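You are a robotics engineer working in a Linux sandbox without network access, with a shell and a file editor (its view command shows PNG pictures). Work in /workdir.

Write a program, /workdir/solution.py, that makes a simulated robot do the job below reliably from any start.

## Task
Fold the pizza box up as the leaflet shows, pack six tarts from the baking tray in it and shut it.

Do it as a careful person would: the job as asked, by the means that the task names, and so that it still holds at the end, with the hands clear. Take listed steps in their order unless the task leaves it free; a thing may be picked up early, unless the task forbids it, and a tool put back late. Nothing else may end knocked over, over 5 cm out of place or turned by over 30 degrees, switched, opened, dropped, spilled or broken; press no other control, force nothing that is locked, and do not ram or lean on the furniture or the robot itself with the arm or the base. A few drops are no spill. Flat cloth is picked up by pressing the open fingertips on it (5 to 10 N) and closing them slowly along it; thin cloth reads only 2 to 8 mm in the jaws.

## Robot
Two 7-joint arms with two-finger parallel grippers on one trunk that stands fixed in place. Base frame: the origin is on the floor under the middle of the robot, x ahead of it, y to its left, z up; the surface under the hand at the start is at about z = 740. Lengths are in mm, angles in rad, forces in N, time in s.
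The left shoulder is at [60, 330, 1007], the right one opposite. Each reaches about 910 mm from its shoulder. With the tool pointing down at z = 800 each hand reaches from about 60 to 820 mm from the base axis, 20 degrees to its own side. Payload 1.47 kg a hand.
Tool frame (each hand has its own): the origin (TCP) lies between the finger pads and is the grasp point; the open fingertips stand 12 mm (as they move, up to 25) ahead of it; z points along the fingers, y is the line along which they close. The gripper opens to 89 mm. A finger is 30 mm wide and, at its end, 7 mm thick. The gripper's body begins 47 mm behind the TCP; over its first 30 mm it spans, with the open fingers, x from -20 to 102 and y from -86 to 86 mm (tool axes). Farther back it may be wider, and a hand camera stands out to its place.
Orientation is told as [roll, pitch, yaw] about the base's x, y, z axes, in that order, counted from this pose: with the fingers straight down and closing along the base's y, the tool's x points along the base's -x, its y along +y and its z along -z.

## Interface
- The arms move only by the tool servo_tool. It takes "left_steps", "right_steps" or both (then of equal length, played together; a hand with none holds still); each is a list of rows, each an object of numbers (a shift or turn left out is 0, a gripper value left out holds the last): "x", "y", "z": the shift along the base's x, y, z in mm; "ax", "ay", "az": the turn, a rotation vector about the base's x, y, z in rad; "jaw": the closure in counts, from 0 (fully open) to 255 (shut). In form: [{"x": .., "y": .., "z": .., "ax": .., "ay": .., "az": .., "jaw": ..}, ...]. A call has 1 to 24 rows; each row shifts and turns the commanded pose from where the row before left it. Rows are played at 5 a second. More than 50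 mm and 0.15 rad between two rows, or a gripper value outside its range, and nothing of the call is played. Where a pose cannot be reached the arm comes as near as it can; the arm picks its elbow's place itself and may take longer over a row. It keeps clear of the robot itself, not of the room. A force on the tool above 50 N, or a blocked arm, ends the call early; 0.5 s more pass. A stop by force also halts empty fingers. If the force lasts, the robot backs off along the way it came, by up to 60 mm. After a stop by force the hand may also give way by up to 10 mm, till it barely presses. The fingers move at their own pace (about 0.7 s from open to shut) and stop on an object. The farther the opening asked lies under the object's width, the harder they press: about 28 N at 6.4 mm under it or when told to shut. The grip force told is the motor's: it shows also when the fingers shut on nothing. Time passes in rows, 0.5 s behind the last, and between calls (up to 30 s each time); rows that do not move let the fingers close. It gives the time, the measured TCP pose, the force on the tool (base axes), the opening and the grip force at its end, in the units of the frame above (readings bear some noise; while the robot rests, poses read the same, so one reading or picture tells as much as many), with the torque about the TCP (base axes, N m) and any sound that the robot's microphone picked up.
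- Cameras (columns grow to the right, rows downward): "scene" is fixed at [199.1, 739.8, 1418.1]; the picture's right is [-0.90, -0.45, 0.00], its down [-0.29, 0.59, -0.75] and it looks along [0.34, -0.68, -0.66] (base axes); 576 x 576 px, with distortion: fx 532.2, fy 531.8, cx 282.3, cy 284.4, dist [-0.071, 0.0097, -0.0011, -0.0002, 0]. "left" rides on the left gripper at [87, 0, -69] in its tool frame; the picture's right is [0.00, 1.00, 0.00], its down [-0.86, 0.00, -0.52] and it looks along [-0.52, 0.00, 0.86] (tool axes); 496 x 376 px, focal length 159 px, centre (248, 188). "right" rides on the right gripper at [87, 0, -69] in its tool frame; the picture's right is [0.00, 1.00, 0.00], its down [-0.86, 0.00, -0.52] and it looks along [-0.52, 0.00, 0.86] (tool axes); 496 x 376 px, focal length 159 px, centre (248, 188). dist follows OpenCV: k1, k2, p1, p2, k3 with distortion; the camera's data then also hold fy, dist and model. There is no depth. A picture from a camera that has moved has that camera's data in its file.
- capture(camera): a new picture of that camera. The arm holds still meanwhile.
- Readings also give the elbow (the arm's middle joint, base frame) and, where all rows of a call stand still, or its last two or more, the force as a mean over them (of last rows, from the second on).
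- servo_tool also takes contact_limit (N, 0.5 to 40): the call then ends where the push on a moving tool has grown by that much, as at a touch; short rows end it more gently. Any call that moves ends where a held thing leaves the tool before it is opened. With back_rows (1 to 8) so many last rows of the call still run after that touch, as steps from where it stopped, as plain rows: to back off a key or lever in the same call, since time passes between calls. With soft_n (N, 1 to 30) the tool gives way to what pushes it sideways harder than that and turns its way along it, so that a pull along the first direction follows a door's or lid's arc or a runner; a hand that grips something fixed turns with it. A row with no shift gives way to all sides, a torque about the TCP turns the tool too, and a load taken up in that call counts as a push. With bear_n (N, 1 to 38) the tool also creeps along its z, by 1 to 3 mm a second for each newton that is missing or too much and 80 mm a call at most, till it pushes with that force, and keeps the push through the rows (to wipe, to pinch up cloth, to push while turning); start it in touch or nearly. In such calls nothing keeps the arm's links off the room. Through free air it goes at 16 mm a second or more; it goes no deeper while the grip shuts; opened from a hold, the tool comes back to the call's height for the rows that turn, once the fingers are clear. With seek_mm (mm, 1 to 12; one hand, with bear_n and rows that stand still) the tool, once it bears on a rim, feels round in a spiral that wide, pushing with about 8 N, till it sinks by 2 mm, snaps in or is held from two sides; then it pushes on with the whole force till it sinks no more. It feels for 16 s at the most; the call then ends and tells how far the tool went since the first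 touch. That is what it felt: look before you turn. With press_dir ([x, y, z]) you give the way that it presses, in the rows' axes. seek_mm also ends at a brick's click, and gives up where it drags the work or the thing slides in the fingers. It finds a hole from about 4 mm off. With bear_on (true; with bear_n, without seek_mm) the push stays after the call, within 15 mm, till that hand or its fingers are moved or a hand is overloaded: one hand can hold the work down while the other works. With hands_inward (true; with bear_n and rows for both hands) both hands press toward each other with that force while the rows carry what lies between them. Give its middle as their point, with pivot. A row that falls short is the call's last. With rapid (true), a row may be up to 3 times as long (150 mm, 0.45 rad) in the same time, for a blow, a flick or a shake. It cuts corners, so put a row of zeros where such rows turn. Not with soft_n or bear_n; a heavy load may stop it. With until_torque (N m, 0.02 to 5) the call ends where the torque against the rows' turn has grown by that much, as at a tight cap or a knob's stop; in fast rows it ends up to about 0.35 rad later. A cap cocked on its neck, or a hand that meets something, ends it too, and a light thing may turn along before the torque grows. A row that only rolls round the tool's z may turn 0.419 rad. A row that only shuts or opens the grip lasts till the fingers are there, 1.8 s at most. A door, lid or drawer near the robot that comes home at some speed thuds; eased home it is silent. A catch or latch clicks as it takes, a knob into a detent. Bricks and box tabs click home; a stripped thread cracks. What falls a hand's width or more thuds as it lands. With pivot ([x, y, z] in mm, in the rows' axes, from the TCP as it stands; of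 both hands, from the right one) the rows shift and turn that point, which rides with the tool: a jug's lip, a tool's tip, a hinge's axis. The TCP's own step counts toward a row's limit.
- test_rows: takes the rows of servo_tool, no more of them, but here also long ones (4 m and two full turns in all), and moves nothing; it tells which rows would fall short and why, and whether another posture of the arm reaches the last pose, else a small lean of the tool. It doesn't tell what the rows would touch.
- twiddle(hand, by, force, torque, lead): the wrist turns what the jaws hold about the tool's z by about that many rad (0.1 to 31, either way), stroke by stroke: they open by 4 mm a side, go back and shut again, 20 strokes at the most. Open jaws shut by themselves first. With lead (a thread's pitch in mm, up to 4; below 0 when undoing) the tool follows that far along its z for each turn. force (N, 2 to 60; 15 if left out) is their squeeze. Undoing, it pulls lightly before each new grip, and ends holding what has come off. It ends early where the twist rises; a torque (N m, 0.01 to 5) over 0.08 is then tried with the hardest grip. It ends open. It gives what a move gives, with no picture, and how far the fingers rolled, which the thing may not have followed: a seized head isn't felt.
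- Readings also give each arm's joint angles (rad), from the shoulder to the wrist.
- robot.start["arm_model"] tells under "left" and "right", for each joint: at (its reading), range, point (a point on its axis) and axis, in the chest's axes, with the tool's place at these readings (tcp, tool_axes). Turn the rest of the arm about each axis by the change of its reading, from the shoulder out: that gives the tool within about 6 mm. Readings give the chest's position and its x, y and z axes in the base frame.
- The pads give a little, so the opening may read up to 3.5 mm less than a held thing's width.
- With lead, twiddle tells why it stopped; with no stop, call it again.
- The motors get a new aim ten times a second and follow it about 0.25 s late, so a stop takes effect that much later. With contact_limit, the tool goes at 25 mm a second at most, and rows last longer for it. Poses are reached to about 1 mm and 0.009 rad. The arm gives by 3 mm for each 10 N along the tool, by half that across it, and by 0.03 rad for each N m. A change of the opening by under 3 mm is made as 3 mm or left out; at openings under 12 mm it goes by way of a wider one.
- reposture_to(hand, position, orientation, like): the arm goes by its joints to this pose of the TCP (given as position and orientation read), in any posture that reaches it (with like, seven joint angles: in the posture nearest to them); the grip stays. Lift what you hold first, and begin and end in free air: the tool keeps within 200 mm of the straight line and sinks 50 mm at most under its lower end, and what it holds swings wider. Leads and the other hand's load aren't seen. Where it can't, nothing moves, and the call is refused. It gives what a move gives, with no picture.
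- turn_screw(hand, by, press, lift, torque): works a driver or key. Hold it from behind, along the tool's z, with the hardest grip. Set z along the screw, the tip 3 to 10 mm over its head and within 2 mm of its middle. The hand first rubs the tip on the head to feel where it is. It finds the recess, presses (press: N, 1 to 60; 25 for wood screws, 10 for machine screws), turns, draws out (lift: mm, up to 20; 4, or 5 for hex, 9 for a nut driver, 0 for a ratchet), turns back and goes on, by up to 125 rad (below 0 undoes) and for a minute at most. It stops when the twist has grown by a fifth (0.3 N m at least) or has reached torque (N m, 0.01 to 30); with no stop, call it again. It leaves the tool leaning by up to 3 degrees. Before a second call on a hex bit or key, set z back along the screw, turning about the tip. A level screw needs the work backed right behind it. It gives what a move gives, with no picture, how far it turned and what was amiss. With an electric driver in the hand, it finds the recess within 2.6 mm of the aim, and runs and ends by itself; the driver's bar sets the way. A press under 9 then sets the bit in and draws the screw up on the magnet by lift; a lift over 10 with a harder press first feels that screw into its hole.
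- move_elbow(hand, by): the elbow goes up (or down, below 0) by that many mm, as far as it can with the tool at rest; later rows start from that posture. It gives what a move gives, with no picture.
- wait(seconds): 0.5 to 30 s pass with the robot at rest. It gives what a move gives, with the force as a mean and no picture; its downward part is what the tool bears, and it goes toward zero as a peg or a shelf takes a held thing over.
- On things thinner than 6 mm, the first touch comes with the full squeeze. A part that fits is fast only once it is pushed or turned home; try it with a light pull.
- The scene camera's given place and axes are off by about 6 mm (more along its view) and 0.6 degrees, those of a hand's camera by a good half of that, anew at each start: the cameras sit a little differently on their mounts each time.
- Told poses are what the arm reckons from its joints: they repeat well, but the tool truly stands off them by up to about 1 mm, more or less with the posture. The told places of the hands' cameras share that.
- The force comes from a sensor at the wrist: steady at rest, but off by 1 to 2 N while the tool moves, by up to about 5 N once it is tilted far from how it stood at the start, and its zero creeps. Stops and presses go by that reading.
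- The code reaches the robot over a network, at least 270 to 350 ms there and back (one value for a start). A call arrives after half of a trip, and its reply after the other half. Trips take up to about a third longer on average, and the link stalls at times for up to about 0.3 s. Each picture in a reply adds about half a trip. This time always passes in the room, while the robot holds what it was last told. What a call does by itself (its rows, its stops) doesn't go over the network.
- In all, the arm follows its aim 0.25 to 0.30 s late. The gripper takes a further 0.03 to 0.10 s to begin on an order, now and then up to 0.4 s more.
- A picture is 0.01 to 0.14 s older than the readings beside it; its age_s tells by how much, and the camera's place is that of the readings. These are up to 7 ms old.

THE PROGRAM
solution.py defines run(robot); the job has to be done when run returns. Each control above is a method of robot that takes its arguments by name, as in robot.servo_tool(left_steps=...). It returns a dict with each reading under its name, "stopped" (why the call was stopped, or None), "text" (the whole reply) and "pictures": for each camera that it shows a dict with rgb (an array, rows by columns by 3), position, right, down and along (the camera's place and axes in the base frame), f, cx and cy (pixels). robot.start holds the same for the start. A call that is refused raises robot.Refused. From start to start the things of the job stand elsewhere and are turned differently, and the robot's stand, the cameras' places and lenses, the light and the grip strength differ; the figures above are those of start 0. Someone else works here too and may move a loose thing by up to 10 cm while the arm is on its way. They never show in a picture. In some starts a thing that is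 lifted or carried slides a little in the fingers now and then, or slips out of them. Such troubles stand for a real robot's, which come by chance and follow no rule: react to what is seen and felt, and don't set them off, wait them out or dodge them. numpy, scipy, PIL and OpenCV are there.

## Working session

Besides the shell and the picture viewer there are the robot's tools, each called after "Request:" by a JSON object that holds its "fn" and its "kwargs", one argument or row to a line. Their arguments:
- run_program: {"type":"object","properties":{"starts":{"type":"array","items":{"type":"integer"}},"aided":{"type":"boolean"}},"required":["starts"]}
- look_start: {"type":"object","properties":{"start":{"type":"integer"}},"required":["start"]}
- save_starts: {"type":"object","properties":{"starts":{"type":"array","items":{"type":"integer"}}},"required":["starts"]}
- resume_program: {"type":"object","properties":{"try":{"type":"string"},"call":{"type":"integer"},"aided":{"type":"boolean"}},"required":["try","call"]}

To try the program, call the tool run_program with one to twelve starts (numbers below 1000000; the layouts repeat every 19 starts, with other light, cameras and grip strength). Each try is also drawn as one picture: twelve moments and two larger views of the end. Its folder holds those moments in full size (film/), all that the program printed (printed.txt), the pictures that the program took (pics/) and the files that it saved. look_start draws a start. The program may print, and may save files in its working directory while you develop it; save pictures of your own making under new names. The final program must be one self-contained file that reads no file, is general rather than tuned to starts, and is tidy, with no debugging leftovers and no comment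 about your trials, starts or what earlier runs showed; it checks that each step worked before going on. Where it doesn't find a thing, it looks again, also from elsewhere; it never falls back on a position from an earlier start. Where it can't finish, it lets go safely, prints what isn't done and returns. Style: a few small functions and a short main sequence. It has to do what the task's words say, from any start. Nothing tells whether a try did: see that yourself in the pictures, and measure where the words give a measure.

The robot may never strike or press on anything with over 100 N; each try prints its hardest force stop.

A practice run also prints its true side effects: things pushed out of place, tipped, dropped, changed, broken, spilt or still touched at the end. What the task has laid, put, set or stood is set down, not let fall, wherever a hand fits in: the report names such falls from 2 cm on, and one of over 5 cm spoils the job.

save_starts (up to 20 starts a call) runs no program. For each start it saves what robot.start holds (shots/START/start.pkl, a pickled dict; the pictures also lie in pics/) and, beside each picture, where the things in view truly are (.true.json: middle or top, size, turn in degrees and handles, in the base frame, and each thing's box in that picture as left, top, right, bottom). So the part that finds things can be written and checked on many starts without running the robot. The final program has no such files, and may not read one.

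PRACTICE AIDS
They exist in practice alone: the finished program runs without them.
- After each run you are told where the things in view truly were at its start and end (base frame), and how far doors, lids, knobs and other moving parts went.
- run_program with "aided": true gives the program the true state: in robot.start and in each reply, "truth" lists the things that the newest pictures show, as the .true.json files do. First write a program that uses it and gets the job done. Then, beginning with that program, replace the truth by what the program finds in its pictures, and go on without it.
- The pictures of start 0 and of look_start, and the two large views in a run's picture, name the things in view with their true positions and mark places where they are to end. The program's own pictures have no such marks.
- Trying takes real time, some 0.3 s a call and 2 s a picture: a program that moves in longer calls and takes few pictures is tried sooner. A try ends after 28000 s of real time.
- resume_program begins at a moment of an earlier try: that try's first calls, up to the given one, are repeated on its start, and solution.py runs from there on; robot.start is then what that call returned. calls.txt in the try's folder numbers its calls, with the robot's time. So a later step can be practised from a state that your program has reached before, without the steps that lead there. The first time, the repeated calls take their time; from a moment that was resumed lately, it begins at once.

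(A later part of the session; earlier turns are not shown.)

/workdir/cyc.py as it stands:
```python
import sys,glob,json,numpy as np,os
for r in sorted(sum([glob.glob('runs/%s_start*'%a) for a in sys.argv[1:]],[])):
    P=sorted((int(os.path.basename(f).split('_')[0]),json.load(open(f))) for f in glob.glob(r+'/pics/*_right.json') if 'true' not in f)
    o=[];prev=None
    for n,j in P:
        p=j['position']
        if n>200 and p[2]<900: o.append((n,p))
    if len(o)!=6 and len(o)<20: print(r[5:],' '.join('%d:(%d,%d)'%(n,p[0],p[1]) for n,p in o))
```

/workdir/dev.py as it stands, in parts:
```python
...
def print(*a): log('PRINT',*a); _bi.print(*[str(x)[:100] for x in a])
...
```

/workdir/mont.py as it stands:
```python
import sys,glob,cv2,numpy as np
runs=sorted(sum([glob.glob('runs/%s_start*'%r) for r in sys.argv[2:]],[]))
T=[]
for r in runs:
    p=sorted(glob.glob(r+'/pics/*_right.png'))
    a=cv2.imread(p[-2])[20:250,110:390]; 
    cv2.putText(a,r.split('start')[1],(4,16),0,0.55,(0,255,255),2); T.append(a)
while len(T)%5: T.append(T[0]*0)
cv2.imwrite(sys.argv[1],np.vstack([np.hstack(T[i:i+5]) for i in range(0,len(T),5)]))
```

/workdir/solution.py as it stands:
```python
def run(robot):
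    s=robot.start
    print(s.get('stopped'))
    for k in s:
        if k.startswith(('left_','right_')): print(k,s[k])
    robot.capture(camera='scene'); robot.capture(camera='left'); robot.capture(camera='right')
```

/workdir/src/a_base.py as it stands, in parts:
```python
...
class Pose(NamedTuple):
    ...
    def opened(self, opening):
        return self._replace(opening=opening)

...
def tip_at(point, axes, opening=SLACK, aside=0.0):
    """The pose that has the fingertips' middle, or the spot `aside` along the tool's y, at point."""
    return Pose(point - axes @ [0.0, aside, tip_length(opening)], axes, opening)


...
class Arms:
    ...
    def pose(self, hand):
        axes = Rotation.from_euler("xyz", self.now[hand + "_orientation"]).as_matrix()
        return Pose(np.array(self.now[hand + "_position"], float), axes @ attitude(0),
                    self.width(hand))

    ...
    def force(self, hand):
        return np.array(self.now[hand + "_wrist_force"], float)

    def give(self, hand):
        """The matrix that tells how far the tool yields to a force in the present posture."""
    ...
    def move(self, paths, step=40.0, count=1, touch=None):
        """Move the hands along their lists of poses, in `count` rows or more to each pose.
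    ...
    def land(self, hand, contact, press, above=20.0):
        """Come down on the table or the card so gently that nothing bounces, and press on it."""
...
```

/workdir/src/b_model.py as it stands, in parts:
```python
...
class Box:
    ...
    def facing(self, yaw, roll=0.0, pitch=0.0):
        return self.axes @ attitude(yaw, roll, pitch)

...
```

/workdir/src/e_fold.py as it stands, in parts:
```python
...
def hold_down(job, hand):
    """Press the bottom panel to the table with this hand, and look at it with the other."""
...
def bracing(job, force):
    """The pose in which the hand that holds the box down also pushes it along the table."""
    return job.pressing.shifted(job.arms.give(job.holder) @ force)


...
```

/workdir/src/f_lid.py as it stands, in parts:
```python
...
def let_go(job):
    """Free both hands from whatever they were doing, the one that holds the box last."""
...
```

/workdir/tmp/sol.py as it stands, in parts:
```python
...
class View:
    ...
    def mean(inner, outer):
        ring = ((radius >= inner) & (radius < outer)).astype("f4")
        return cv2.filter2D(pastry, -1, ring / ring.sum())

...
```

Request:
{"fn": "resume_program", "kwargs": {
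  "try": "144_start240054",
  "call": 65,
  "aided": true
}}

```text
start 240054: the program ran to its end; ended at 145 s after 3 calls; force stops 0; side effects: pizza box is still touched; picture: runs/149_start240054/film.png
truly, at the start (base frame, mm): pizza box middle [637.0, 188.0, 741.0], turned -27.0 degrees; tart middle [541.0, -202.0, 754.0], turned 144.0 degrees; pizza box inside top [638.0, 190.0, 743.0], turned -27.0 degrees; tart middle [624.0, -206.0, 754.0], turned -102.0 degrees; tart middle [708.0, -210.0, 754.0], turned 12.0 degrees; tart middle [545.0, -119.0, 754.0], turned 87.0 degrees; tart middle [628.0, -123.0, 754.0], turned -159.0 degrees; tart middle [712.0, -127.0, 754.0], turned -45.0 degrees; pizza box left front ear middle [474.0, 129.0, 741.0], turned to -0.0 degrees (shut 90.0, open 0.0); pizza box inner wall middle [557.0, 32.0, 741.0], turned to 0.0 degrees (shut 90.0, open 0.0); pizza box wall top middle [569.0, 54.0, 741.0], turned to 0.0 degrees (shut 90.0, open 0.0); pizza box front wall middle [581.0, 77.0, 741.0], turned to -0.0 degrees (shut 90.0, open 0.0); pizza box left side middle [531.0, 242.0, 741.0], turned to 0.0 degrees (shut 90.0, open 0.0); baking tray middle [626.0, -164.0, 744.0], turned 87.0 degrees; rinse arm middle [655.0, -360.0, 762.0], turned 0.0 degrees; pizza box right front ear middle [685.0, 21.0, 741.0], turned to -0.0 degrees (shut 90.0, open 0.0)
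truly, at the end (base frame, mm): pizza box middle [495.0, 178.0, 741.0], turned -19.0 degrees; tart middle [541.0, -202.0, 754.0], turned 144.0 degrees; pizza box inside top [496.0, 180.0, 743.0], turned -19.0 degrees; tart middle [624.0, -206.0, 754.0], turned -102.0 degrees; tart middle [708.0, -210.0, 754.0], turned 12.0 degrees; tart middle [545.0, -119.0, 754.0], turned 87.0 degrees; tart middle [628.0, -123.0, 754.0], turned -159.0 degrees; tart middle [712.0, -127.0, 754.0], turned -45.0 degrees; pizza box left side middle [382.0, 217.0, 742.0], turned to 0.1 degrees (shut 90.0, open 0.0); pizza box front wall middle [455.0, 61.0, 742.0], turned to 0.1 degrees (shut 90.0, open 0.0); pizza box right side middle [608.0, 140.0, 742.0], turned to 0.2 degrees (shut 90.0, open 0.0); pizza box right front ear middle [567.0, 20.0, 742.0], turned to 0.0 degrees (shut 90.0, open 0.0); pizza box left back ear middle [422.0, 334.0, 742.0], turned to 0.2 degrees (shut 90.0, open 0.0); pizza box left front ear middle [342.0, 97.0, 742.0], turned to 0.2 degrees (shut 90.0, open 0.0); pizza box back wall middle [535.0, 296.0, 741.0], turned to 0.0 degrees (shut 90.0, open 0.0); pizza box right back ear middle [648.0, 257.0, 742.0], turned to 0.2 degrees (shut 90.0, open 0.0)
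truly, parts that move: pizza box left front ear turns from 90 (shut) to 0 (open) degrees: -0 at the start, -0 to 0.2 on the way, 0.2 at the end; pizza box inner wall turns from 90 (shut) to 0 (open) degrees: 0 at the start, 0 to 0 on the way, 0 at the end; pizza box wall top turns from 90 (shut) to 0 (open) degrees: 0 at the start, 0 to 0 on the way, 0 at the end; pizza box front wall turns from 90 (shut) to 0 (open) degrees: -0 at the start, -0 to 0.2 on the way, 0.1 at the end; pizza box left side turns from 90 (shut) to 0 (open) degrees: 0 at the start, -0.1 to 0.3 on the way, 0.1 at the end; pizza box right front ear turns from 90 (shut) to 0 (open) degrees: -0 at the start, -0 to -0 on the way, 0 at the end; pizza box left lid wing turns from 90 (shut) to 0 (open) degrees: 0 at the start, 0 to 0 on the way, 0 at the end; pizza box left back ear turns from 90 (shut) to 0 (open) degrees: 0 at the start, 0 to 0.2 on the way, 0.2 at the end
None
left_position [341.7, 230.6, 765.1]
left_orientation [0.0, -0.002, 2.813]
left_wrist_force [-1.3, 0.9, 7.9]
left_wrist_torque [0.06, 0.06, 0.01]
left_width 7.5
left_gripper_force 0.1
left_joint angles [2.194, 0.349, -1.688, 2.808, 0.773, 0.508, -0.538]
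left_elbow [47.0, 223.0, 1285.0]
right_position [491.9, 122.8, 770.1]
right_orientation [0.031, 0.817, -1.873]
right_wrist_force [1.0, 0.4, 30.7]
right_wrist_torque [0.22, -0.09, 0.01]
right_width 0.0
right_gripper_force 22.3
right_joint angles [-0.134, 1.138, 1.173, 1.993, 0.974, -0.445, -2.012]
right_elbow [339.0, -319.0, 1110.9]
```

Request:
{"fn": "resume_program", "kwargs": {
  "try": "144_start240054",
  "call": 66,
  "aided": true
}}

```text
start 240054: the program ran to its end; ended at 147 s after 3 calls; force stops 1, the hardest at 50 N; side effects: pizza box is still touched; picture: runs/150_start240054/film.png
truly, at the start (base frame, mm): pizza box middle [637.0, 188.0, 741.0], turned -27.0 degrees; tart middle [541.0, -202.0, 754.0], turned 144.0 degrees; pizza box inside top [638.0, 190.0, 743.0], turned -27.0 degrees; tart middle [624.0, -206.0, 754.0], turned -102.0 degrees; tart middle [708.0, -210.0, 754.0], turned 12.0 degrees; tart middle [545.0, -119.0, 754.0], turned 87.0 degrees; tart middle [628.0, -123.0, 754.0], turned -159.0 degrees; tart middle [712.0, -127.0, 754.0], turned -45.0 degrees; pizza box left front ear middle [474.0, 129.0, 741.0], turned to -0.0 degrees (shut 90.0, open 0.0); pizza box inner wall middle [557.0, 32.0, 741.0], turned to 0.0 degrees (shut 90.0, open 0.0); pizza box wall top middle [569.0, 54.0, 741.0], turned to 0.0 degrees (shut 90.0, open 0.0); pizza box front wall middle [581.0, 77.0, 741.0], turned to -0.0 degrees (shut 90.0, open 0.0); pizza box left side middle [531.0, 242.0, 741.0], turned to 0.0 degrees (shut 90.0, open 0.0); baking tray middle [626.0, -164.0, 744.0], turned 87.0 degrees; rinse arm middle [655.0, -360.0, 762.0], turned 0.0 degrees; pizza box right front ear middle [685.0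, 21.0, 741.0], turned to -0.0 degrees (shut 90.0, open 0.0)
truly, at the end (base frame, mm): pizza box middle [495.0, 178.0, 741.0], turned -19.0 degrees; tart middle [541.0, -202.0, 754.0], turned 144.0 degrees; pizza box inside top [496.0, 180.0, 743.0], turned -19.0 degrees; tart middle [624.0, -206.0, 754.0], turned -102.0 degrees; tart middle [708.0, -210.0, 754.0], turned 12.0 degrees; tart middle [545.0, -119.0, 754.0], turned 87.0 degrees; tart middle [628.0, -123.0, 754.0], turned -159.0 degrees; tart middle [712.0, -127.0, 754.0], turned -45.0 degrees; pizza box left side middle [382.0, 217.0, 742.0], turned to 0.1 degrees (shut 90.0, open 0.0); pizza box front wall middle [455.0, 61.0, 742.0], turned to 0.1 degrees (shut 90.0, open 0.0); pizza box right side middle [608.0, 140.0, 742.0], turned to 0.2 degrees (shut 90.0, open 0.0); pizza box right front ear middle [567.0, 20.0, 742.0], turned to 0.0 degrees (shut 90.0, open 0.0); pizza box left back ear middle [422.0, 334.0, 742.0], turned to 0.2 degrees (shut 90.0, open 0.0); pizza box left front ear middle [342.0, 97.0, 742.0], turned to 0.2 degrees (shut 90.0, open 0.0); pizza box back wall middle [535.0, 296.0, 741.0], turned to 0.0 degrees (shut 90.0, open 0.0); pizza box right back ear middle [647.0, 257.0, 742.0], turned to 0.2 degrees (shut 90.0, open 0.0)
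truly, parts that move: pizza box left front ear turns from 90 (shut) to 0 (open) degrees: -0 at the start, -0 to 0.2 on the way, 0.2 at the end; pizza box inner wall turns from 90 (shut) to 0 (open) degrees: 0 at the start, 0 to 0 on the way, 0 at the end; pizza box wall top turns from 90 (shut) to 0 (open) degrees: 0 at the start, 0 to 0 on the way, 0 at the end; pizza box front wall turns from 90 (shut) to 0 (open) degrees: -0 at the start, -0 to 0.1 on the way, 0.1 at the end; pizza box left side turns from 90 (shut) to 0 (open) degrees: 0 at the start, 0 to 0.1 on the way, 0.1 at the end; pizza box right front ear turns from 90 (shut) to 0 (open) degrees: -0 at the start, -0 to -0 on the way, 0 at the end; pizza box right side turns from 90 (shut) to 0 (open) degrees: 0.2 at the start, 0.2 to 0.2 on the way, 0.2 at the end; pizza box left back ear turns from 90 (shut) to 0 (open) degrees: 0.2 at the start, 0.2 to 0.2 on the way, 0.2 at the end
stopped in row 5 (left hand): the force on the tool passed its limit at 50 N (the readings are from after the stop); the commanded pose is now the measured one
left_position [344.3, 228.5, 765.1]
left_orientation [0.002, -0.002, 2.812]
left_wrist_force [-0.1, -0.4, 0.1]
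left_wrist_torque [0.05, -0.02, -0.01]
left_width 8.1
left_gripper_force 0.1
left_joint angles [2.178, 0.346, -1.674, 2.8, 0.766, 0.51, -0.531]
left_elbow [49.0, 223.0, 1285.0]
right_position [491.6, 122.2, 770.7]
right_orientation [0.037, 0.815, -1.871]
right_wrist_force [0.3, -0.9, 2.2]
right_wrist_torque [0.02, 0.01, 0.02]
right_width 0.0
right_gripper_force 22.3
right_joint angles [-0.134, 1.134, 1.173, 2.004, 0.958, -0.452, -1.993]
right_elbow [338.0, -319.0, 1111.9]
```

```bash
cd /workdir && grep -A22 "STEP 1" runs/146_start240054/log.txt | cut -c1-150
```

```text
=== STEP 1 fold the sides up call 51
52  L 541,382,895 F0,0,-1 w8.1    
53  R 423,87,889 F0,-0,0 w9.6    
54 cap right    
   MEAS right 494.8,177.5,y-18.4  err -0.2 -0.5 -0.4  q0.91
55  R 493,124,851 F0,0,0 w0.0    
56  R 493,124,775 F0,0,0 w0.0    
57  R 492,122,770 F3,1,24 w0.0    
58  R 491,122,770 F3,2,28 w0.0    
59  R 492,122,770 F0,1,30 w0.0    
60  L 497,312,890 F0,0,0 w8.1    
61 cap left    
   MEAS left 495.2,178.2,y-18.4  err 0.2 0.2 -0.4  q0.79
62  L 498,313,891 F0,0,0 w8.1    
63 cap left    
   MEAS left 495.3,178.2,y-18.4  err 0.3 0.2 -0.4 ('side', -1)=-0 q0.81
64  L 340,228,770 F0,0,0 w8.1    
65  L 341,229,765 F0,0,2 w8.1    
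66  L 347,227,765 F-11,2,5 w8.1 R 491,122,770 F7,-3,32 w0.0    
67  L 364,221,801 F-16,5,12 w8.1 R 491,122,770 F10,-3,31 w0.0    LS=54
68  L 339,230,769 F0,0,0 w8.1 R 492,122,770 F0,1,31 w0.0    LS=24
69  L 355,277,768 F0,0,0 w8.1 R 491,122,770 F10,-3,31 w0.0    
70  L 420,255,795 F-6,2,0 w8.1    LS=121
```

```bash
cd /workdir && cp clean_v6.py solution.py && cat src/*.py | cmp - solution.py && grep -nE "open\(|pickle|truth|import " solution.py
```

```text
9:import re
10:from contextlib import suppress
11:from dataclasses import dataclass, field, replace
12:from typing import NamedTuple
14:import cv2
15:import numpy as np
16:from scipy.spatial.transform import Rotation
```

Request:
{"fn": "run_program", "kwargs": {
  "starts": [240063,240064,240065,240066,240067,240068]
}}

```text
start 240063: the program ran to its end; ended at 1219 s after 529 calls; force stops 2, the hardest at 50 N; side effects: none; picture: runs/151_start240063/film.png
truly, at the start (base frame, mm): pizza box middle [575.0, 205.0, 741.0], turned -23.0 degrees; tart middle [581.0, -73.0, 754.0], turned -154.0 degrees; pizza box inside top [576.0, 207.0, 743.0], turned -23.0 degrees; tart middle [583.0, -156.0, 754.0], turned -97.0 degrees; tart middle [499.0, -159.0, 754.0], turned 149.0 degrees; tart middle [667.0, -154.0, 754.0], turned 17.0 degrees; tart middle [665.0, -71.0, 754.0], turned -40.0 degrees; tart middle [497.0, -76.0, 754.0], turned 92.0 degrees; pizza box left front ear middle [416.0, 136.0, 741.0], turned to -0.0 degrees (shut 90.0, open 0.0); pizza box left side middle [466.0, 252.0, 741.0], turned to 0.0 degrees (shut 90.0, open 0.0); pizza box front wall middle [526.0, 91.0, 741.0], turned to -0.0 degrees (shut 90.0, open 0.0); pizza box wall top middle [516.0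, 67.0, 741.0], turned to 0.0 degrees (shut 90.0, open 0.0); pizza box inner wall middle [506.0, 44.0, 741.0], turned to 0.0 degrees (shut 90.0, open 0.0); baking tray middle [582.0, -115.0, 744.0], turned 92.0 degrees; pizza box left back ear middle [515.0, 366.0, 741.0], turned to 0.0 degrees (shut 90.0, open 0.0); rinse arm middle [605.0, -310.0, 762.0], turned 0.0 degrees
truly, at the end (base frame, mm): pizza box middle [437.0, 114.0, 741.0], turned 0.0 degrees; tart middle [493.0, 167.0, 753.0], turned 92.0 degrees; pizza box inside top [437.0, 116.0, 743.0], turned 0.0 degrees; tart middle [381.0, 163.0, 753.0], turned 150.0 degrees; pizza box wall top middle [436.0, 16.0, 786.0], turned to 91.8 degrees (shut 90.0, open 0.0); pizza box front wall middle [436.0, 13.0, 764.0], turned to 89.4 degrees (shut 90.0, open 0.0); pizza box inner wall middle [436.0, 20.0, 764.0], turned to 87.3 degrees (shut 90.0, open 0.0); pizza box lid flap middle [436.0, 24.0, 762.0], turned to 85.0 degrees (shut 90.0, open 0.0); pizza box lid middle [437.0, 122.0, 783.0], turned to 94.6 degrees (shut 90.0, open 0.0); pizza box right front ear middle [504.0, 16.0, 764.0], turned to 89.6 degrees (shut 90.0, open 0.0); pizza box left lid wing middle [345.0, 119.0, 765.0], turned to 89.7 degrees (shut 90.0, open 0.0); pizza box left side middle [340.0, 115.0, 764.0], turned to 90.1 degrees (shut 90.0, open 0.0); pizza box right lid wing middle [528.0, 119.0, 765.0], turned to 91.2 degrees (shut 90.0, open 0.0); pizza box right side middle [533.0, 114.0, 764.0], turned to 90.3 degrees (shut 90.0, open 0.0); pizza box left back ear middle [366.0, 213.0, 764.0], turned to 89.4 degrees (shut 90.0, open 0.0); pizza box back wall middle [437.0, 217.0, 764.0], turned to 87.3 degrees (shut 90.0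, open 0.0)
truly, parts that move: pizza box left front ear turns from 90 (shut) to 0 (open) degrees: -0 at the start, -49.7 to 152.1 on the way, 89.6 at the end; pizza box left side turns from 90 (shut) to 0 (open) degrees: 0 at the start, -0.1 to 151.9 on the way, 90.1 at the end; pizza box front wall turns from 90 (shut) to 0 (open) degrees: -0 at the start, -0 to 90.8 on the way, 89.4 at the end; pizza box wall top turns from 90 (shut) to 0 (open) degrees: 0 at the start, 0 to 98.5 on the way, 91.8 at the end; pizza box inner wall turns from 90 (shut) to 0 (open) degrees: 0 at the start, 0 to 109.7 on the way, 87.3 at the end; pizza box left back ear turns from 90 (shut) to 0 (open) degrees: 0 at the start, -49.6 to 151.5 on the way, 89.4 at the end; pizza box left lid wing turns from 90 (shut) to 0 (open) degrees: 0 at the start, 0 to 156 on the way, 89.7 at the end; pizza box lid turns from 90 (shut) to 0 (open) degrees: 0 at the start, -1.4 to 94.6 on the way, 94.6 at the end
Letting go: a move was stopped: stopped in row 6 (left hand): the force on the tool passed its limit at 50 N (the readings are from after the stop); the commanded pose is now the measured one
Letting go: a move was stopped: stopped in row 5 (left hand): the force on the tool passed its limit at 50 N (the readings are from after the stop); the commanded pose is now the measured one
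The box is folded, packed with six tarts and shut.

start 240064: the program ran to its end; ended at 1073 s after 482 calls; force stops 0; side effects: none; picture: runs/151_start240064/film.png
truly, at the start (base frame, mm): pizza box middle [562.0, 315.0, 741.0], turned -16.0 degrees; tart middle [565.0, -17.0, 754.0], turned -160.0 degrees; pizza box inside top [563.0, 317.0, 743.0], turned -16.0 degrees; tart middle [482.0, -12.0, 754.0], turned 86.0 degrees; tart middle [560.0, -100.0, 754.0], turned -103.0 degrees; tart middle [644.0, -105.0, 754.0], turned 11.0 degrees; tart middle [649.0, -22.0, 754.0], turned -46.0 degrees; tart middle [476.0, -95.0, 754.0], turned 143.0 degrees; rinse arm middle [605.0, -260.0, 762.0], turned 0.0 degrees; baking tray middle [563.0, -59.0, 744.0], turned 86.0 degrees; wash arm middle [605.0, -335.0, 764.0], turned 0.0 degrees; wash nozzle middle [495.0, -415.0, 764.0], turned -90.0 degrees; pizza box left front ear middle [413.0, 225.0, 741.0], turned to -0.0 degrees (shut 90.0, open 0.0); pizza box front wall middle [528.0, 195.0, 741.0], turned to -0.0 degrees (shut 90.0, open 0.0); pizza box wall top middle [521.0, 170.0, 741.0], turned to 0.0 degrees (shut 90.0, open 0.0); pizza box left side middle [447.0, 347.0, 741.0], turned to 0.0 degrees (shut 90.0, open 0.0)
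truly, at the end (base frame, mm): pizza box middle [438.0, 166.0, 741.0], turned 0.0 degrees; tart middle [498.0, 215.0, 753.0], turned 143.0 degrees; pizza box inside top [438.0, 168.0, 743.0], turned 0.0 degrees; tart middle [382.0, 217.0, 753.0], turned 86.0 degrees; tart middle [438.0, 120.0, 753.0], turned -45.0 degrees; pizza box wall top middle [438.0, 68.0, 786.0], turned to 91.6 degrees (shut 90.0, open 0.0); pizza box front wall middle [438.0, 65.0, 764.0], turned to 89.4 degrees (shut 90.0, open 0.0); pizza box inner wall middle [438.0, 72.0, 764.0], turned to 87.5 degrees (shut 90.0, open 0.0); pizza box lid flap middle [438.0, 76.0, 762.0], turned to 85.1 degrees (shut 90.0, open 0.0); pizza box lid middle [438.0, 173.0, 783.0], turned to 94.5 degrees (shut 90.0, open 0.0); pizza box right front ear middle [506.0, 68.0, 764.0], turned to 89.6 degrees (shut 90.0, open 0.0); pizza box left lid wing middle [347.0, 171.0, 766.0], turned to 91.7 degrees (shut 90.0, open 0.0); pizza box left side middle [342.0, 166.0, 764.0], turned to 90.0 degrees (shut 90.0, open 0.0); pizza box right lid wing middle [529.0, 171.0, 766.0], turned to 92.8 degrees (shut 90.0, open 0.0); pizza box right side middle [535.0, 166.0, 764.0], turned to 90.1 degrees (shut 90.0, open 0.0); pizza box left back ear middle [367.0, 265.0, 764.0], turned to 89.4 degrees (shut 90.0, open 0.0)
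truly, parts that move: pizza box left front ear turns from 90 (shut) to 0 (open) degrees: -0 at the start, -52.8 to 153 on the way, 89.6 at the end; pizza box front wall turns from 90 (shut) to 0 (open) degrees: -0 at the start, -0 to 90.7 on the way, 89.4 at the end; pizza box wall top turns from 90 (shut) to 0 (open) degrees: 0 at the start, 0 to 98.5 on the way, 91.6 at the end; pizza box left side turns from 90 (shut) to 0 (open) degrees: 0 at the start, 0 to 152.7 on the way, 90 at the end; pizza box left back ear turns from 90 (shut) to 0 (open) degrees: 0 at the start, -52.7 to 152.6 on the way, 89.4 at the end; pizza box left lid wing turns from 90 (shut) to 0 (open) degrees: 0 at the start, -1.8 to 158.3 on the way, 91.7 at the end; pizza box back wall turns from 90 (shut) to 0 (open) degrees: -0 at the start, -2.5 to 90.5 on the way, 87.3 at the end; pizza box inner wall turns from 90 (shut) to 0 (open) degrees: 0 at the start, 0 to 110 on the way, 87.5 at the end
The box is folded, packed with six tarts and shut.

start 240065: the program ran to its end; ended at 1060 s after 466 calls; force stops 0; side effects: none; picture: runs/151_start240065/film.png
truly, at the start (base frame, mm): pizza box middle [590.0, 131.0, 741.0], turned 0.0 degrees; tart middle [659.0, -205.0, 754.0], turned 14.0 degrees; pizza box inside top [590.0, 132.0, 743.0], turned 0.0 degrees; tart middle [661.0, -122.0, 754.0], turned -43.0 degrees; tart middle [493.0, -118.0, 754.0], turned 89.0 degrees; tart middle [577.0, -120.0, 754.0], turned -157.0 degrees; tart middle [491.0, -201.0, 754.0], turned 146.0 degrees; tart middle [575.0, -203.0, 754.0], turned -100.0 degrees; pizza box left side middle [471.0, 130.0, 741.0], turned to 0.0 degrees (shut 90.0, open 0.0); pizza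 box left back ear middle [471.0, 254.0, 741.0], turned to 0.0 degrees (shut 90.0, open 0.0); pizza box left front ear middle [472.0, 3.0, 741.0], turned to -0.0 degrees (shut 90.0, open 0.0); pizza box back wall middle [590.0, 255.0, 741.0], turned to -0.0 degrees (shut 90.0, open 0.0); pizza box left lid wing middle [480.0, 376.0, 741.0], turned to 0.0 degrees (shut 90.0, open 0.0); pizza box front wall middle [591.0, 6.0, 741.0], turned to -0.0 degrees (shut 90.0, open 0.0); baking tray middle [576.0, -162.0, 744.0], turned 89.0 degrees; pizza box wall top middle [591.0, -20.0, 741.0], turned to 0.0 degrees (shut 90.0, open 0.0)
truly, at the end (base frame, mm): pizza box middle [438.0, 57.0, 741.0], turned 0.0 degrees; tart middle [497.0, 106.0, 753.0], turned 146.0 degrees; pizza box inside top [438.0, 59.0, 743.0], turned 0.0 degrees; tart middle [383.0, 107.0, 753.0], turned 89.0 degrees; pizza box wall top middle [438.0, -41.0, 786.0], turned to 91.9 degrees (shut 90.0, open 0.0); pizza box front wall middle [438.0, -45.0, 764.0], turned to 89.4 degrees (shut 90.0, open 0.0); pizza box inner wall middle [438.0, -37.0, 764.0], turned to 87.2 degrees (shut 90.0, open 0.0); pizza box lid flap middle [438.0, -33.0, 762.0], turned to 85.0 degrees (shut 90.0, open 0.0); pizza box lid middle [438.0, 64.0, 783.0], turned to 94.6 degrees (shut 90.0, open 0.0); pizza box left lid wing middle [346.0, 62.0, 766.0], turned to 91.4 degrees (shut 90.0, open 0.0); pizza box left side middle [342.0, 57.0, 764.0], turned to 90.0 degrees (shut 90.0, open 0.0); pizza box right lid wing middle [530.0, 62.0, 766.0], turned to 91.1 degrees (shut 90.0, open 0.0); pizza box right side middle [534.0, 57.0, 764.0], turned to 90.2 degrees (shut 90.0, open 0.0); pizza box left back ear middle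 [367.0, 156.0, 764.0], turned to 89.4 degrees (shut 90.0, open 0.0); pizza box back wall middle [438.0, 160.0, 764.0], turned to 87.3 degrees (shut 90.0, open 0.0); pizza box right back ear middle [509.0, 156.0, 764.0], turned to 89.4 degrees (shut 90.0, open 0.0)
truly, parts that move: pizza box left side turns from 90 (shut) to 0 (open) degrees: 0 at the start, 0 to 152.2 on the way, 90 at the end; pizza box left back ear turns from 90 (shut) to 0 (open) degrees: 0 at the start, -51 to 149.3 on the way, 89.4 at the end; pizza box left front ear turns from 90 (shut) to 0 (open) degrees: -0 at the start, -51 to 151.2 on the way, 89.6 at the end; pizza box back wall turns from 90 (shut) to 0 (open) degrees: -0 at the start, -2.4 to 90.6 on the way, 87.3 at the end; pizza box left lid wing turns from 90 (shut) to 0 (open) degrees: 0 at the start, -0.3 to 156.5 on the way, 91.4 at the end; pizza box front wall turns from 90 (shut) to 0 (open) degrees: -0 at the start, -0 to 90.7 on the way, 89.4 at the end; pizza box wall top turns from 90 (shut) to 0 (open) degrees: 0 at the start, 0 to 98.5 on the way, 91.9 at the end; pizza box lid flap turns from 90 (shut) to 0 (open) degrees: 0 at the start, -2.1 to 114 on the way, 85 at the end
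The box is folded, packed with six tarts and shut.

start 240066: the program ran to its end; ended at 1076 s after 475 calls; force stops 0; side effects: none; picture: runs/151_start240066/film.png
truly, at the start (base frame, mm): pizza box middle [528.0, 202.0, 741.0], turned 25.0 degrees; tart middle [549.0, -77.0, 754.0], turned -155.0 degrees; pizza box inside top [527.0, 203.0, 743.0], turned 25.0 degrees; tart middle [551.0, -160.0, 754.0], turned -98.0 degrees; tart middle [467.0, -161.0, 754.0], turned 148.0 degrees; tart middle [635.0, -158.0, 754.0], turned 16.0 degrees; tart middle [465.0, -78.0, 754.0], turned 91.0 degrees; tart middle [633.0, -75.0, 754.0], turned -41.0 degrees; pizza box left side middle [420.0, 151.0, 741.0], turned to 0.0 degrees (shut 90.0, open 0.0); pizza box left front ear middle [475.0, 36.0, 741.0], turned to -0.0 degrees (shut 90.0, open 0.0); pizza box front wall middle [581.0, 90.0, 741.0], turned to -0.0 degrees (shut 90.0, open 0.0); pizza box wall top middle [592.0, 66.0, 741.0], turned to 0.0 degrees (shut 90.0, open 0.0); pizza box left back ear middle [367.0, 262.0, 741.0], turned to 0.0 degrees (shut 90.0, open 0.0); pizza box inner wall middle [603.0, 43.0, 741.0], turned to 0.0 degrees (shut 90.0, open 0.0); pizza box back wall middle [474.0, 314.0, 741.0], turned to -0.0 degrees (shut 90.0, open 0.0); pizza box right side middle [635.0, 253.0, 741.0], turned to 0.0 degrees (shut 90.0, open 0.0)
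truly, at the end (base frame, mm): pizza box middle [437.0, 111.0, 741.0], turned -1.0 degrees; tart middle [492.0, 164.0, 753.0], turned 91.0 degrees; pizza box inside top [437.0, 113.0, 743.0], turned -1.0 degrees; tart middle [382.0, 161.0, 753.0], turned 150.0 degrees; tart middle [492.0, 86.0, 753.0], turned -99.0 degrees; pizza box wall top middle [436.0, 13.0, 786.0], turned to 91.9 degrees (shut 90.0, open 0.0); pizza box front wall middle [436.0, 9.0, 764.0], turned to 89.4 degrees (shut 90.0, open 0.0); pizza box inner wall middle [436.0, 17.0, 764.0], turned to 87.2 degrees (shut 90.0, open 0.0); pizza box lid flap middle [436.0, 21.0, 763.0], turned to 85.4 degrees (shut 90.0, open 0.0); pizza box lid middle [437.0, 118.0, 784.0], turned to 94.2 degrees (shut 90.0, open 0.0); pizza box right front ear middle [504.0, 12.0, 764.0], turned to 89.6 degrees (shut 90.0, open 0.0); pizza box left lid wing middle [346.0, 117.0, 766.0], turned to 92.5 degrees (shut 90.0, open 0.0); pizza box left side middle [340.0, 112.0, 764.0], turned to 90.0 degrees (shut 90.0, open 0.0); pizza box right lid wing middle [528.0, 115.0, 766.0], turned to 92.5 degrees (shut 90.0, open 0.0); pizza box right side middle [533.0, 110.0, 764.0], turned to 90.1 degrees (shut 90.0, open 0.0); pizza box left back ear middle [367.0, 210.0, 764.0], turned to 89.4 degrees (shut 90.0, open 0.0)
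truly, parts that move: pizza box left side turns from 90 (shut) to 0 (open) degrees: 0 at the start, 0 to 151.1 on the way, 90 at the end; pizza box left front ear turns from 90 (shut) to 0 (open) degrees: -0 at the start, -46.8 to 150 on the way, 89.6 at the end; pizza box front wall turns from 90 (shut) to 0 (open) degrees: -0 at the start, -0 to 90.7 on the way, 89.4 at the end; pizza box wall top turns from 90 (shut) to 0 (open) degrees: 0 at the start, 0 to 98.5 on the way, 91.9 at the end; pizza box left back ear turns from 90 (shut) to 0 (open) degrees: 0 at the start, -46.8 to 151.1 on the way, 89.4 at the end; pizza box inner wall turns from 90 (shut) to 0 (open) degrees: 0 at the start, 0 to 109.8 on the way, 87.2 at the end; pizza box back wall turns from 90 (shut) to 0 (open) degrees: -0 at the start, -2.4 to 90.5 on the way, 87.3 at the end; pizza box right side turns from 90 (shut) to 0 (open) degrees: 0 at the start, -0.1 to 159 on the way, 90.1 at the end
The box is folded, packed with six tarts and shut.

start 240067: the program ran to its end; ended at 1038 s after 458 calls; force stops 0; side effects: none; picture: runs/151_start240067/film.png
truly, at the start (base frame, mm): pizza box middle [503.0, 220.0, 741.0], turned 5.0 degrees; tart middle [573.0, -72.0, 754.0], turned -152.0 degrees; pizza box inside top [503.0, 222.0, 743.0], turned 5.0 degrees; tart middle [662.0, -150.0, 754.0], turned 19.0 degrees; tart middle [579.0, -155.0, 754.0], turned -95.0 degrees; tart middle [657.0, -67.0, 754.0], turned -38.0 degrees; tart middle [489.0, -78.0, 754.0], turned 94.0 degrees; tart middle [495.0, -161.0, 754.0], turned 151.0 degrees; pizza box left front ear middle [394.0, 85.0, 741.0], turned to -0.0 degrees (shut 90.0, open 0.0); pizza box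 left side middle [384.0, 211.0, 741.0], turned to 0.0 degrees (shut 90.0, open 0.0); pizza box front wall middle [513.0, 96.0, 741.0], turned to -0.0 degrees (shut 90.0, open 0.0); pizza box wall top middle [515.0, 71.0, 741.0], turned to 0.0 degrees (shut 90.0, open 0.0); pizza box inner wall middle [517.0, 45.0, 741.0], turned to 0.0 degrees (shut 90.0, open 0.0); baking tray middle [576.0, -114.0, 744.0], turned 94.0 degrees; rinse arm middle [605.0, -310.0, 762.0], turned 0.0 degrees; pizza box right front ear middle [632.0, 103.0, 741.0], turned to -0.0 degrees (shut 90.0, open 0.0)
truly, at the end (base frame, mm): pizza box middle [437.0, 121.0, 741.0], turned -1.0 degrees; tart middle [497.0, 170.0, 753.0], turned 94.0 degrees; pizza box inside top [437.0, 123.0, 743.0], turned -1.0 degrees; tart middle [383.0, 173.0, 753.0], turned 151.0 degrees; pizza box wall top middle [436.0, 22.0, 786.0], turned to 92.3 degrees (shut 90.0, open 0.0); pizza box front wall middle [436.0, 19.0, 764.0], turned to 89.4 degrees (shut 90.0, open 0.0); pizza box inner wall middle [436.0, 26.0, 764.0], turned to 86.8 degrees (shut 90.0, open 0.0); pizza box lid flap middle [436.0, 31.0, 762.0], turned to 85.1 degrees (shut 90.0, open 0.0); pizza box lid middle [437.0, 128.0, 783.0], turned to 94.6 degrees (shut 90.0, open 0.0); pizza box left lid wing middle [346.0, 127.0, 766.0], turned to 91.6 degrees (shut 90.0, open 0.0); pizza box left side middle [341.0, 122.0, 764.0], turned to 90.2 degrees (shut 90.0, open 0.0); pizza box right lid wing middle [528.0, 125.0, 766.0], turned to 91.8 degrees (shut 90.0, open 0.0); pizza box right side middle [533.0, 120.0, 764.0], turned to 90.1 degrees (shut 90.0, open 0.0); pizza box left back ear middle [367.0, 220.0, 764.0], turned to 89.4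 degrees (shut 90.0, open 0.0); pizza box back wall middle [438.0, 224.0, 764.0], turned to 87.3 degrees (shut 90.0, open 0.0); pizza box right back ear middle [509.0, 219.0, 764.0], turned to 89.4 degrees (shut 90.0, open 0.0)
truly, parts that move: pizza box left front ear turns from 90 (shut) to 0 (open) degrees: -0 at the start, -47.8 to 152.8 on the way, 89.6 at the end; pizza box left side turns from 90 (shut) to 0 (open) degrees: 0 at the start, 0 to 151.4 on the way, 90.2 at the end; pizza box front wall turns from 90 (shut) to 0 (open) degrees: -0 at the start, -0 to 90.8 on the way, 89.4 at the end; pizza box wall top turns from 90 (shut) to 0 (open) degrees: 0 at the start, 0 to 98.5 on the way, 92.3 at the end; pizza box inner wall turns from 90 (shut) to 0 (open) degrees: 0 at the start, 0 to 108.9 on the way, 86.8 at the end; pizza box right front ear turns from 90 (shut) to 0 (open) degrees: -0 at the start, -72.2 to 152.9 on the way, 89.6 at the end; pizza box lid flap turns from 90 (shut) to 0 (open) degrees: 0 at the start, -1.7 to 113.9 on the way, 85.1 at the end; pizza box lid turns from 90 (shut) to 0 (open) degrees: 0 at the start, -1.3 to 94.6 on the way, 94.6 at the end
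The box is folded, packed with six tarts and shut.

start 240068: the program ran to its end; ended at 999 s after 451 calls; force stops 0; side effects: none; picture: runs/151_start240068/film.png
truly, at the start (base frame, mm): pizza box middle [647.0, 189.0, 741.0], turned 1.0 degrees; tart middle [578.0, -125.0, 754.0], turned -154.0 degrees; pizza box inside top [647.0, 191.0, 743.0], turned 1.0 degrees; tart middle [497.0, -211.0, 754.0], turned 149.0 degrees; tart middle [662.0, -122.0, 754.0], turned -40.0 degrees; tart middle [494.0, -128.0, 754.0], turned 92.0 degrees; tart middle [581.0, -208.0, 754.0], turned -97.0 degrees; tart middle [664.0, -205.0, 754.0], turned 17.0 degrees; pizza box left side middle [527.0, 187.0, 741.0], turned to 0.0 degrees (shut 90.0, open 0.0); pizza box left front ear middle [529.0, 61.0, 741.0], turned to -0.0 degrees (shut 90.0, open 0.0); baking tray middle [579.0, -167.0, 744.0], turned 92.0 degrees; pizza box left back ear middle [526.0, 311.0, 741.0], turned to 0.0 degrees (shut 90.0, open 0.0); pizza box front wall middle [648.0, 65.0, 741.0], turned to -0.0 degrees (shut 90.0, open 0.0); pizza box wall top middle [649.0, 39.0, 741.0], turned to 0.0 degrees (shut 90.0, open 0.0); pizza box inner wall middle [649.0, 14.0, 741.0], turned to 0.0 degrees (shut 90.0, open 0.0); rinse arm middle [655.0, -360.0, 762.0], turned 0.0 degrees
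truly, at the end (base frame, mm): pizza box middle [436.0, 58.0, 741.0], turned 0.0 degrees; tart middle [497.0, 106.0, 753.0], turned 92.0 degrees; pizza box inside top [436.0, 60.0, 743.0], turned 0.0 degrees; tart middle [381.0, 108.0, 753.0], turned 149.0 degrees; pizza box wall top middle [435.0, -40.0, 786.0], turned to 92.1 degrees (shut 90.0, open 0.0); pizza box front wall middle [435.0, -44.0, 764.0], turned to 89.4 degrees (shut 90.0, open 0.0); pizza box inner wall middle [435.0, -37.0, 764.0], turned to 87.0 degrees (shut 90.0, open 0.0); pizza box lid flap middle [436.0, -32.0, 762.0], turned to 85.0 degrees (shut 90.0, open 0.0); pizza box lid middle [436.0, 65.0, 783.0], turned to 94.6 degrees (shut 90.0, open 0.0); pizza box right front ear middle [503.0, -41.0, 764.0], turned to 89.6 degrees (shut 90.0, open 0.0); pizza box left lid wing middle [344.0, 63.0, 766.0], turned to 90.3 degrees (shut 90.0, open 0.0); pizza box left side middle [340.0, 59.0, 764.0], turned to 90.1 degrees (shut 90.0, open 0.0); pizza box right lid wing middle [528.0, 62.0, 766.0], turned to 90.4 degrees (shut 90.0, open 0.0); pizza box right side middle [533.0, 57.0, 764.0], turned to 90.3 degrees (shut 90.0, open 0.0); pizza box left back ear middle [366.0, 157.0, 764.0], turned to 89.4 degrees (shut 90.0, open 0.0); pizza box back wall middle [437.0, 161.0, 764.0], turned to 87.3 degrees (shut 90.0, open 0.0)
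truly, parts that move: pizza box left side turns from 90 (shut) to 0 (open) degrees: 0 at the start, 0 to 151.9 on the way, 90.1 at the end; pizza box left front ear turns from 90 (shut) to 0 (open) degrees: -0 at the start, -49.8 to 151.2 on the way, 89.6 at the end; pizza box left back ear turns from 90 (shut) to 0 (open) degrees: 0 at the start, -49.8 to 148.9 on the way, 89.4 at the end; pizza box front wall turns from 90 (shut) to 0 (open) degrees: -0 at the start, -0 to 90.8 on the way, 89.4 at the end; pizza box wall top turns from 90 (shut) to 0 (open) degrees: 0 at the start, 0 to 98.5 on the way, 92.1 at the end; pizza box inner wall turns from 90 (shut) to 0 (open) degrees: 0 at the start, 0 to 109.1 on the way, 87 at the end; pizza box left lid wing turns from 90 (shut) to 0 (open) degrees: 0 at the start, 0 to 156.4 on the way, 90.3 at the end; pizza box lid flap turns from 90 (shut) to 0 (open) degrees: 0 at the start, -2.2 to 114.2 on the way, 85 at the end
The box is folded, packed with six tarts and shut.
```

```bash
cd /workdir && python3 mont.py m151.png 151 && python3 cyc.py 144 145 151; grep -n -B9 "reposture_to" runs/151_start240063/calls.txt | sed -n 4,45p | tr '\n' ';'
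```

```text
144_start240053 370:(714,-161) 394:(716,-78) 418:(798,-164) 441:(787,-81) 488:(855,-166)
145_start240059 366:(661,-113) 391:(588,159) 414:(666,-33) 439:(748,-118) 461:(751,-35) 474:(707,-60) 497:(819,-122) 521:(807,-40)
145_start240060 371:(578,-140) 395:(588,-65) 407:(576,-126) 431:(664,-153) 455:(670,-69) 479:(749,-160) 501:(757,-77)
--;74-74 166.0 s servo_tool;75-75 166.3 s capture;76-76 171.1 s servo_tool;77-77 174.4 s servo_tool;78-78 176.3 s servo_tool;79-79 178.1 s servo_tool;80-80 181.0 s servo_tool;81-81 182.7 s servo_tool;82-82 185.8 s servo_tool;83:83 189.5 s reposture_to;84:84 193.2 s reposture_to;--;95-95 217.5 s servo_tool;96-96 217.9 s capture;97-97 222.6 s servo_tool;98-98 225.9 s servo_tool;99-99 227.7 s servo_tool;100-100 229.4 s servo_tool;101-101 232.3 s servo_tool;102-102 234.0 s servo_tool;103-103 237.1 s servo_tool;104:104 240.8 s reposture_to;105:105 243.2 s reposture_to;--;225-225 563.0 s servo_tool;226-226 564.7 s servo_tool;227-227 566.1 s servo_tool;228-228 569.5 s servo_tool;229-229 574.0 s servo_tool;230-230 575.5 s servo_tool;231-231 578.0 s servo_tool;232-232 580.3 s servo_tool;233-233 584.4 s servo_tool;234:234 587.0 s reposture_to;--;255-255 631.3 s servo_tool;256-256 633.0 s servo_tool;257-257 634.9 s servo_tool;258-258 636.6 s servo_tool;259-259 643.5 s wait;260-260 646.2 s servo_tool;
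```

View /workdir/m151.png

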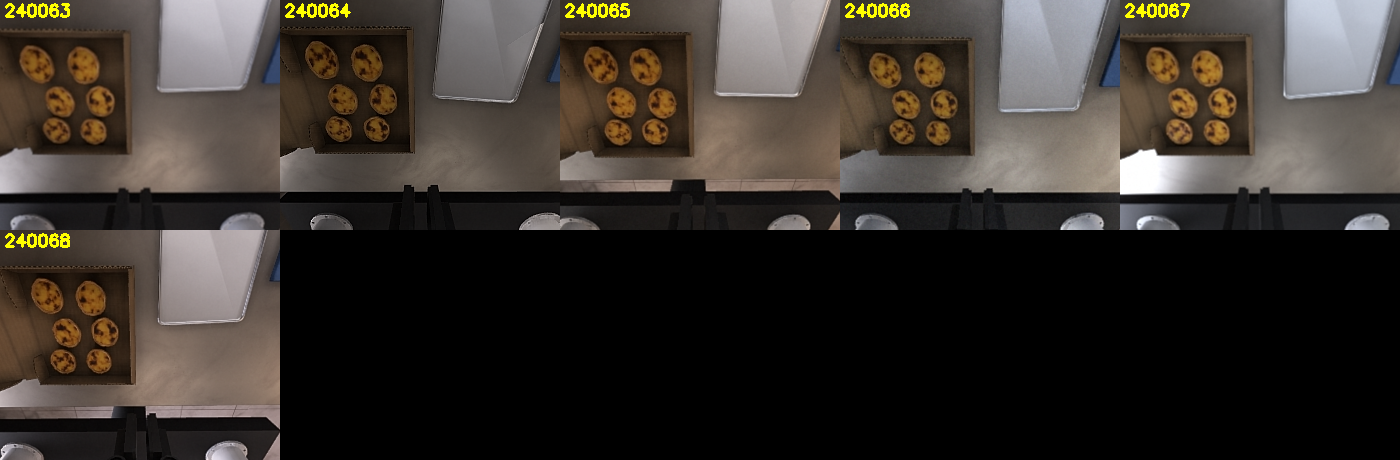

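```bash
cd /workdir && cat > exp_slide.py <<'E'
def slide_test(job):
    arms=job.arms; hold_down(job,'right'); length=SIDE_EDGE-HALF_U; res={}
    rng=np.random.default_rng(1)
    for i in range(NREP):
      for variant in VARIANTS:
        box=job.box; su=NEAR; crease,inward=box.at(su*HALF_U,0)+UP*rng.uniform(-0.8,0.2),box.way(-su,0)
        def at(distance,height,force=np.zeros(3)):
            point=crease-inward*(distance+FINGER)+UP*height
            return tip_at(point+arms.give('left')@force,job.box.facing(180))
        try:
            arms.land('left',at(length+6,0),2,90 if (i==0 and variant==VARIANTS[0]) or res.pop('far',0) else 20)
            f0=arms.force('left')[2]; z0=arms.pose('left').tcp[2]
            if variant=='A':
                arms.move({'left':[at(length,0,inward*11.55-UP*6)],'right':[bracing(job,-inward*7)]},count=10)
            else:
                crease=crease+UP*(z0-at(length+6,0).tcp[2])
                h={'B':0.7,'C':1.1}[variant]
                arms.move({'left':[at(length+6,h),at(length,h,inward*3),at(length,0,inward*11.55-UP*4)],'right':[job.pressing,bracing(job,-inward*3),bracing(job,-inward*7)]},count=4)
            p=arms.pose('left').opened(SLACK).tip
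            res.setdefault(variant,[]).append((f0,arms.pose('left').tcp[2]-z0,(crease-p)@inward-FINGER,arms.force('left')@inward,arms.force('left')[2]))
            arms.move({'left':[at(length+3,5),at(length+8,20)],'right':[job.pressing]*2},count=2)
        except Trouble as t:
            res.setdefault(variant+'stop',[]).append((f0,)); log('STOPPED',variant,t); res['far']=1
            let_go(job); hold_down(job,'right')
    res.pop('far',0)
    for k,v in sorted(res.items()): v=np.array(v); _bi.print(k,len(v),'mean',v.mean(0),'min',v.min(0),'max',v.max(0))
STEPS=(STEPS[0],('slide',slide_test))
E
./mk "KEEP=False" "NREP=20" "VARIANTS='AB'" "$(cat exp_slide.py)"
```

```text
(no output)
```

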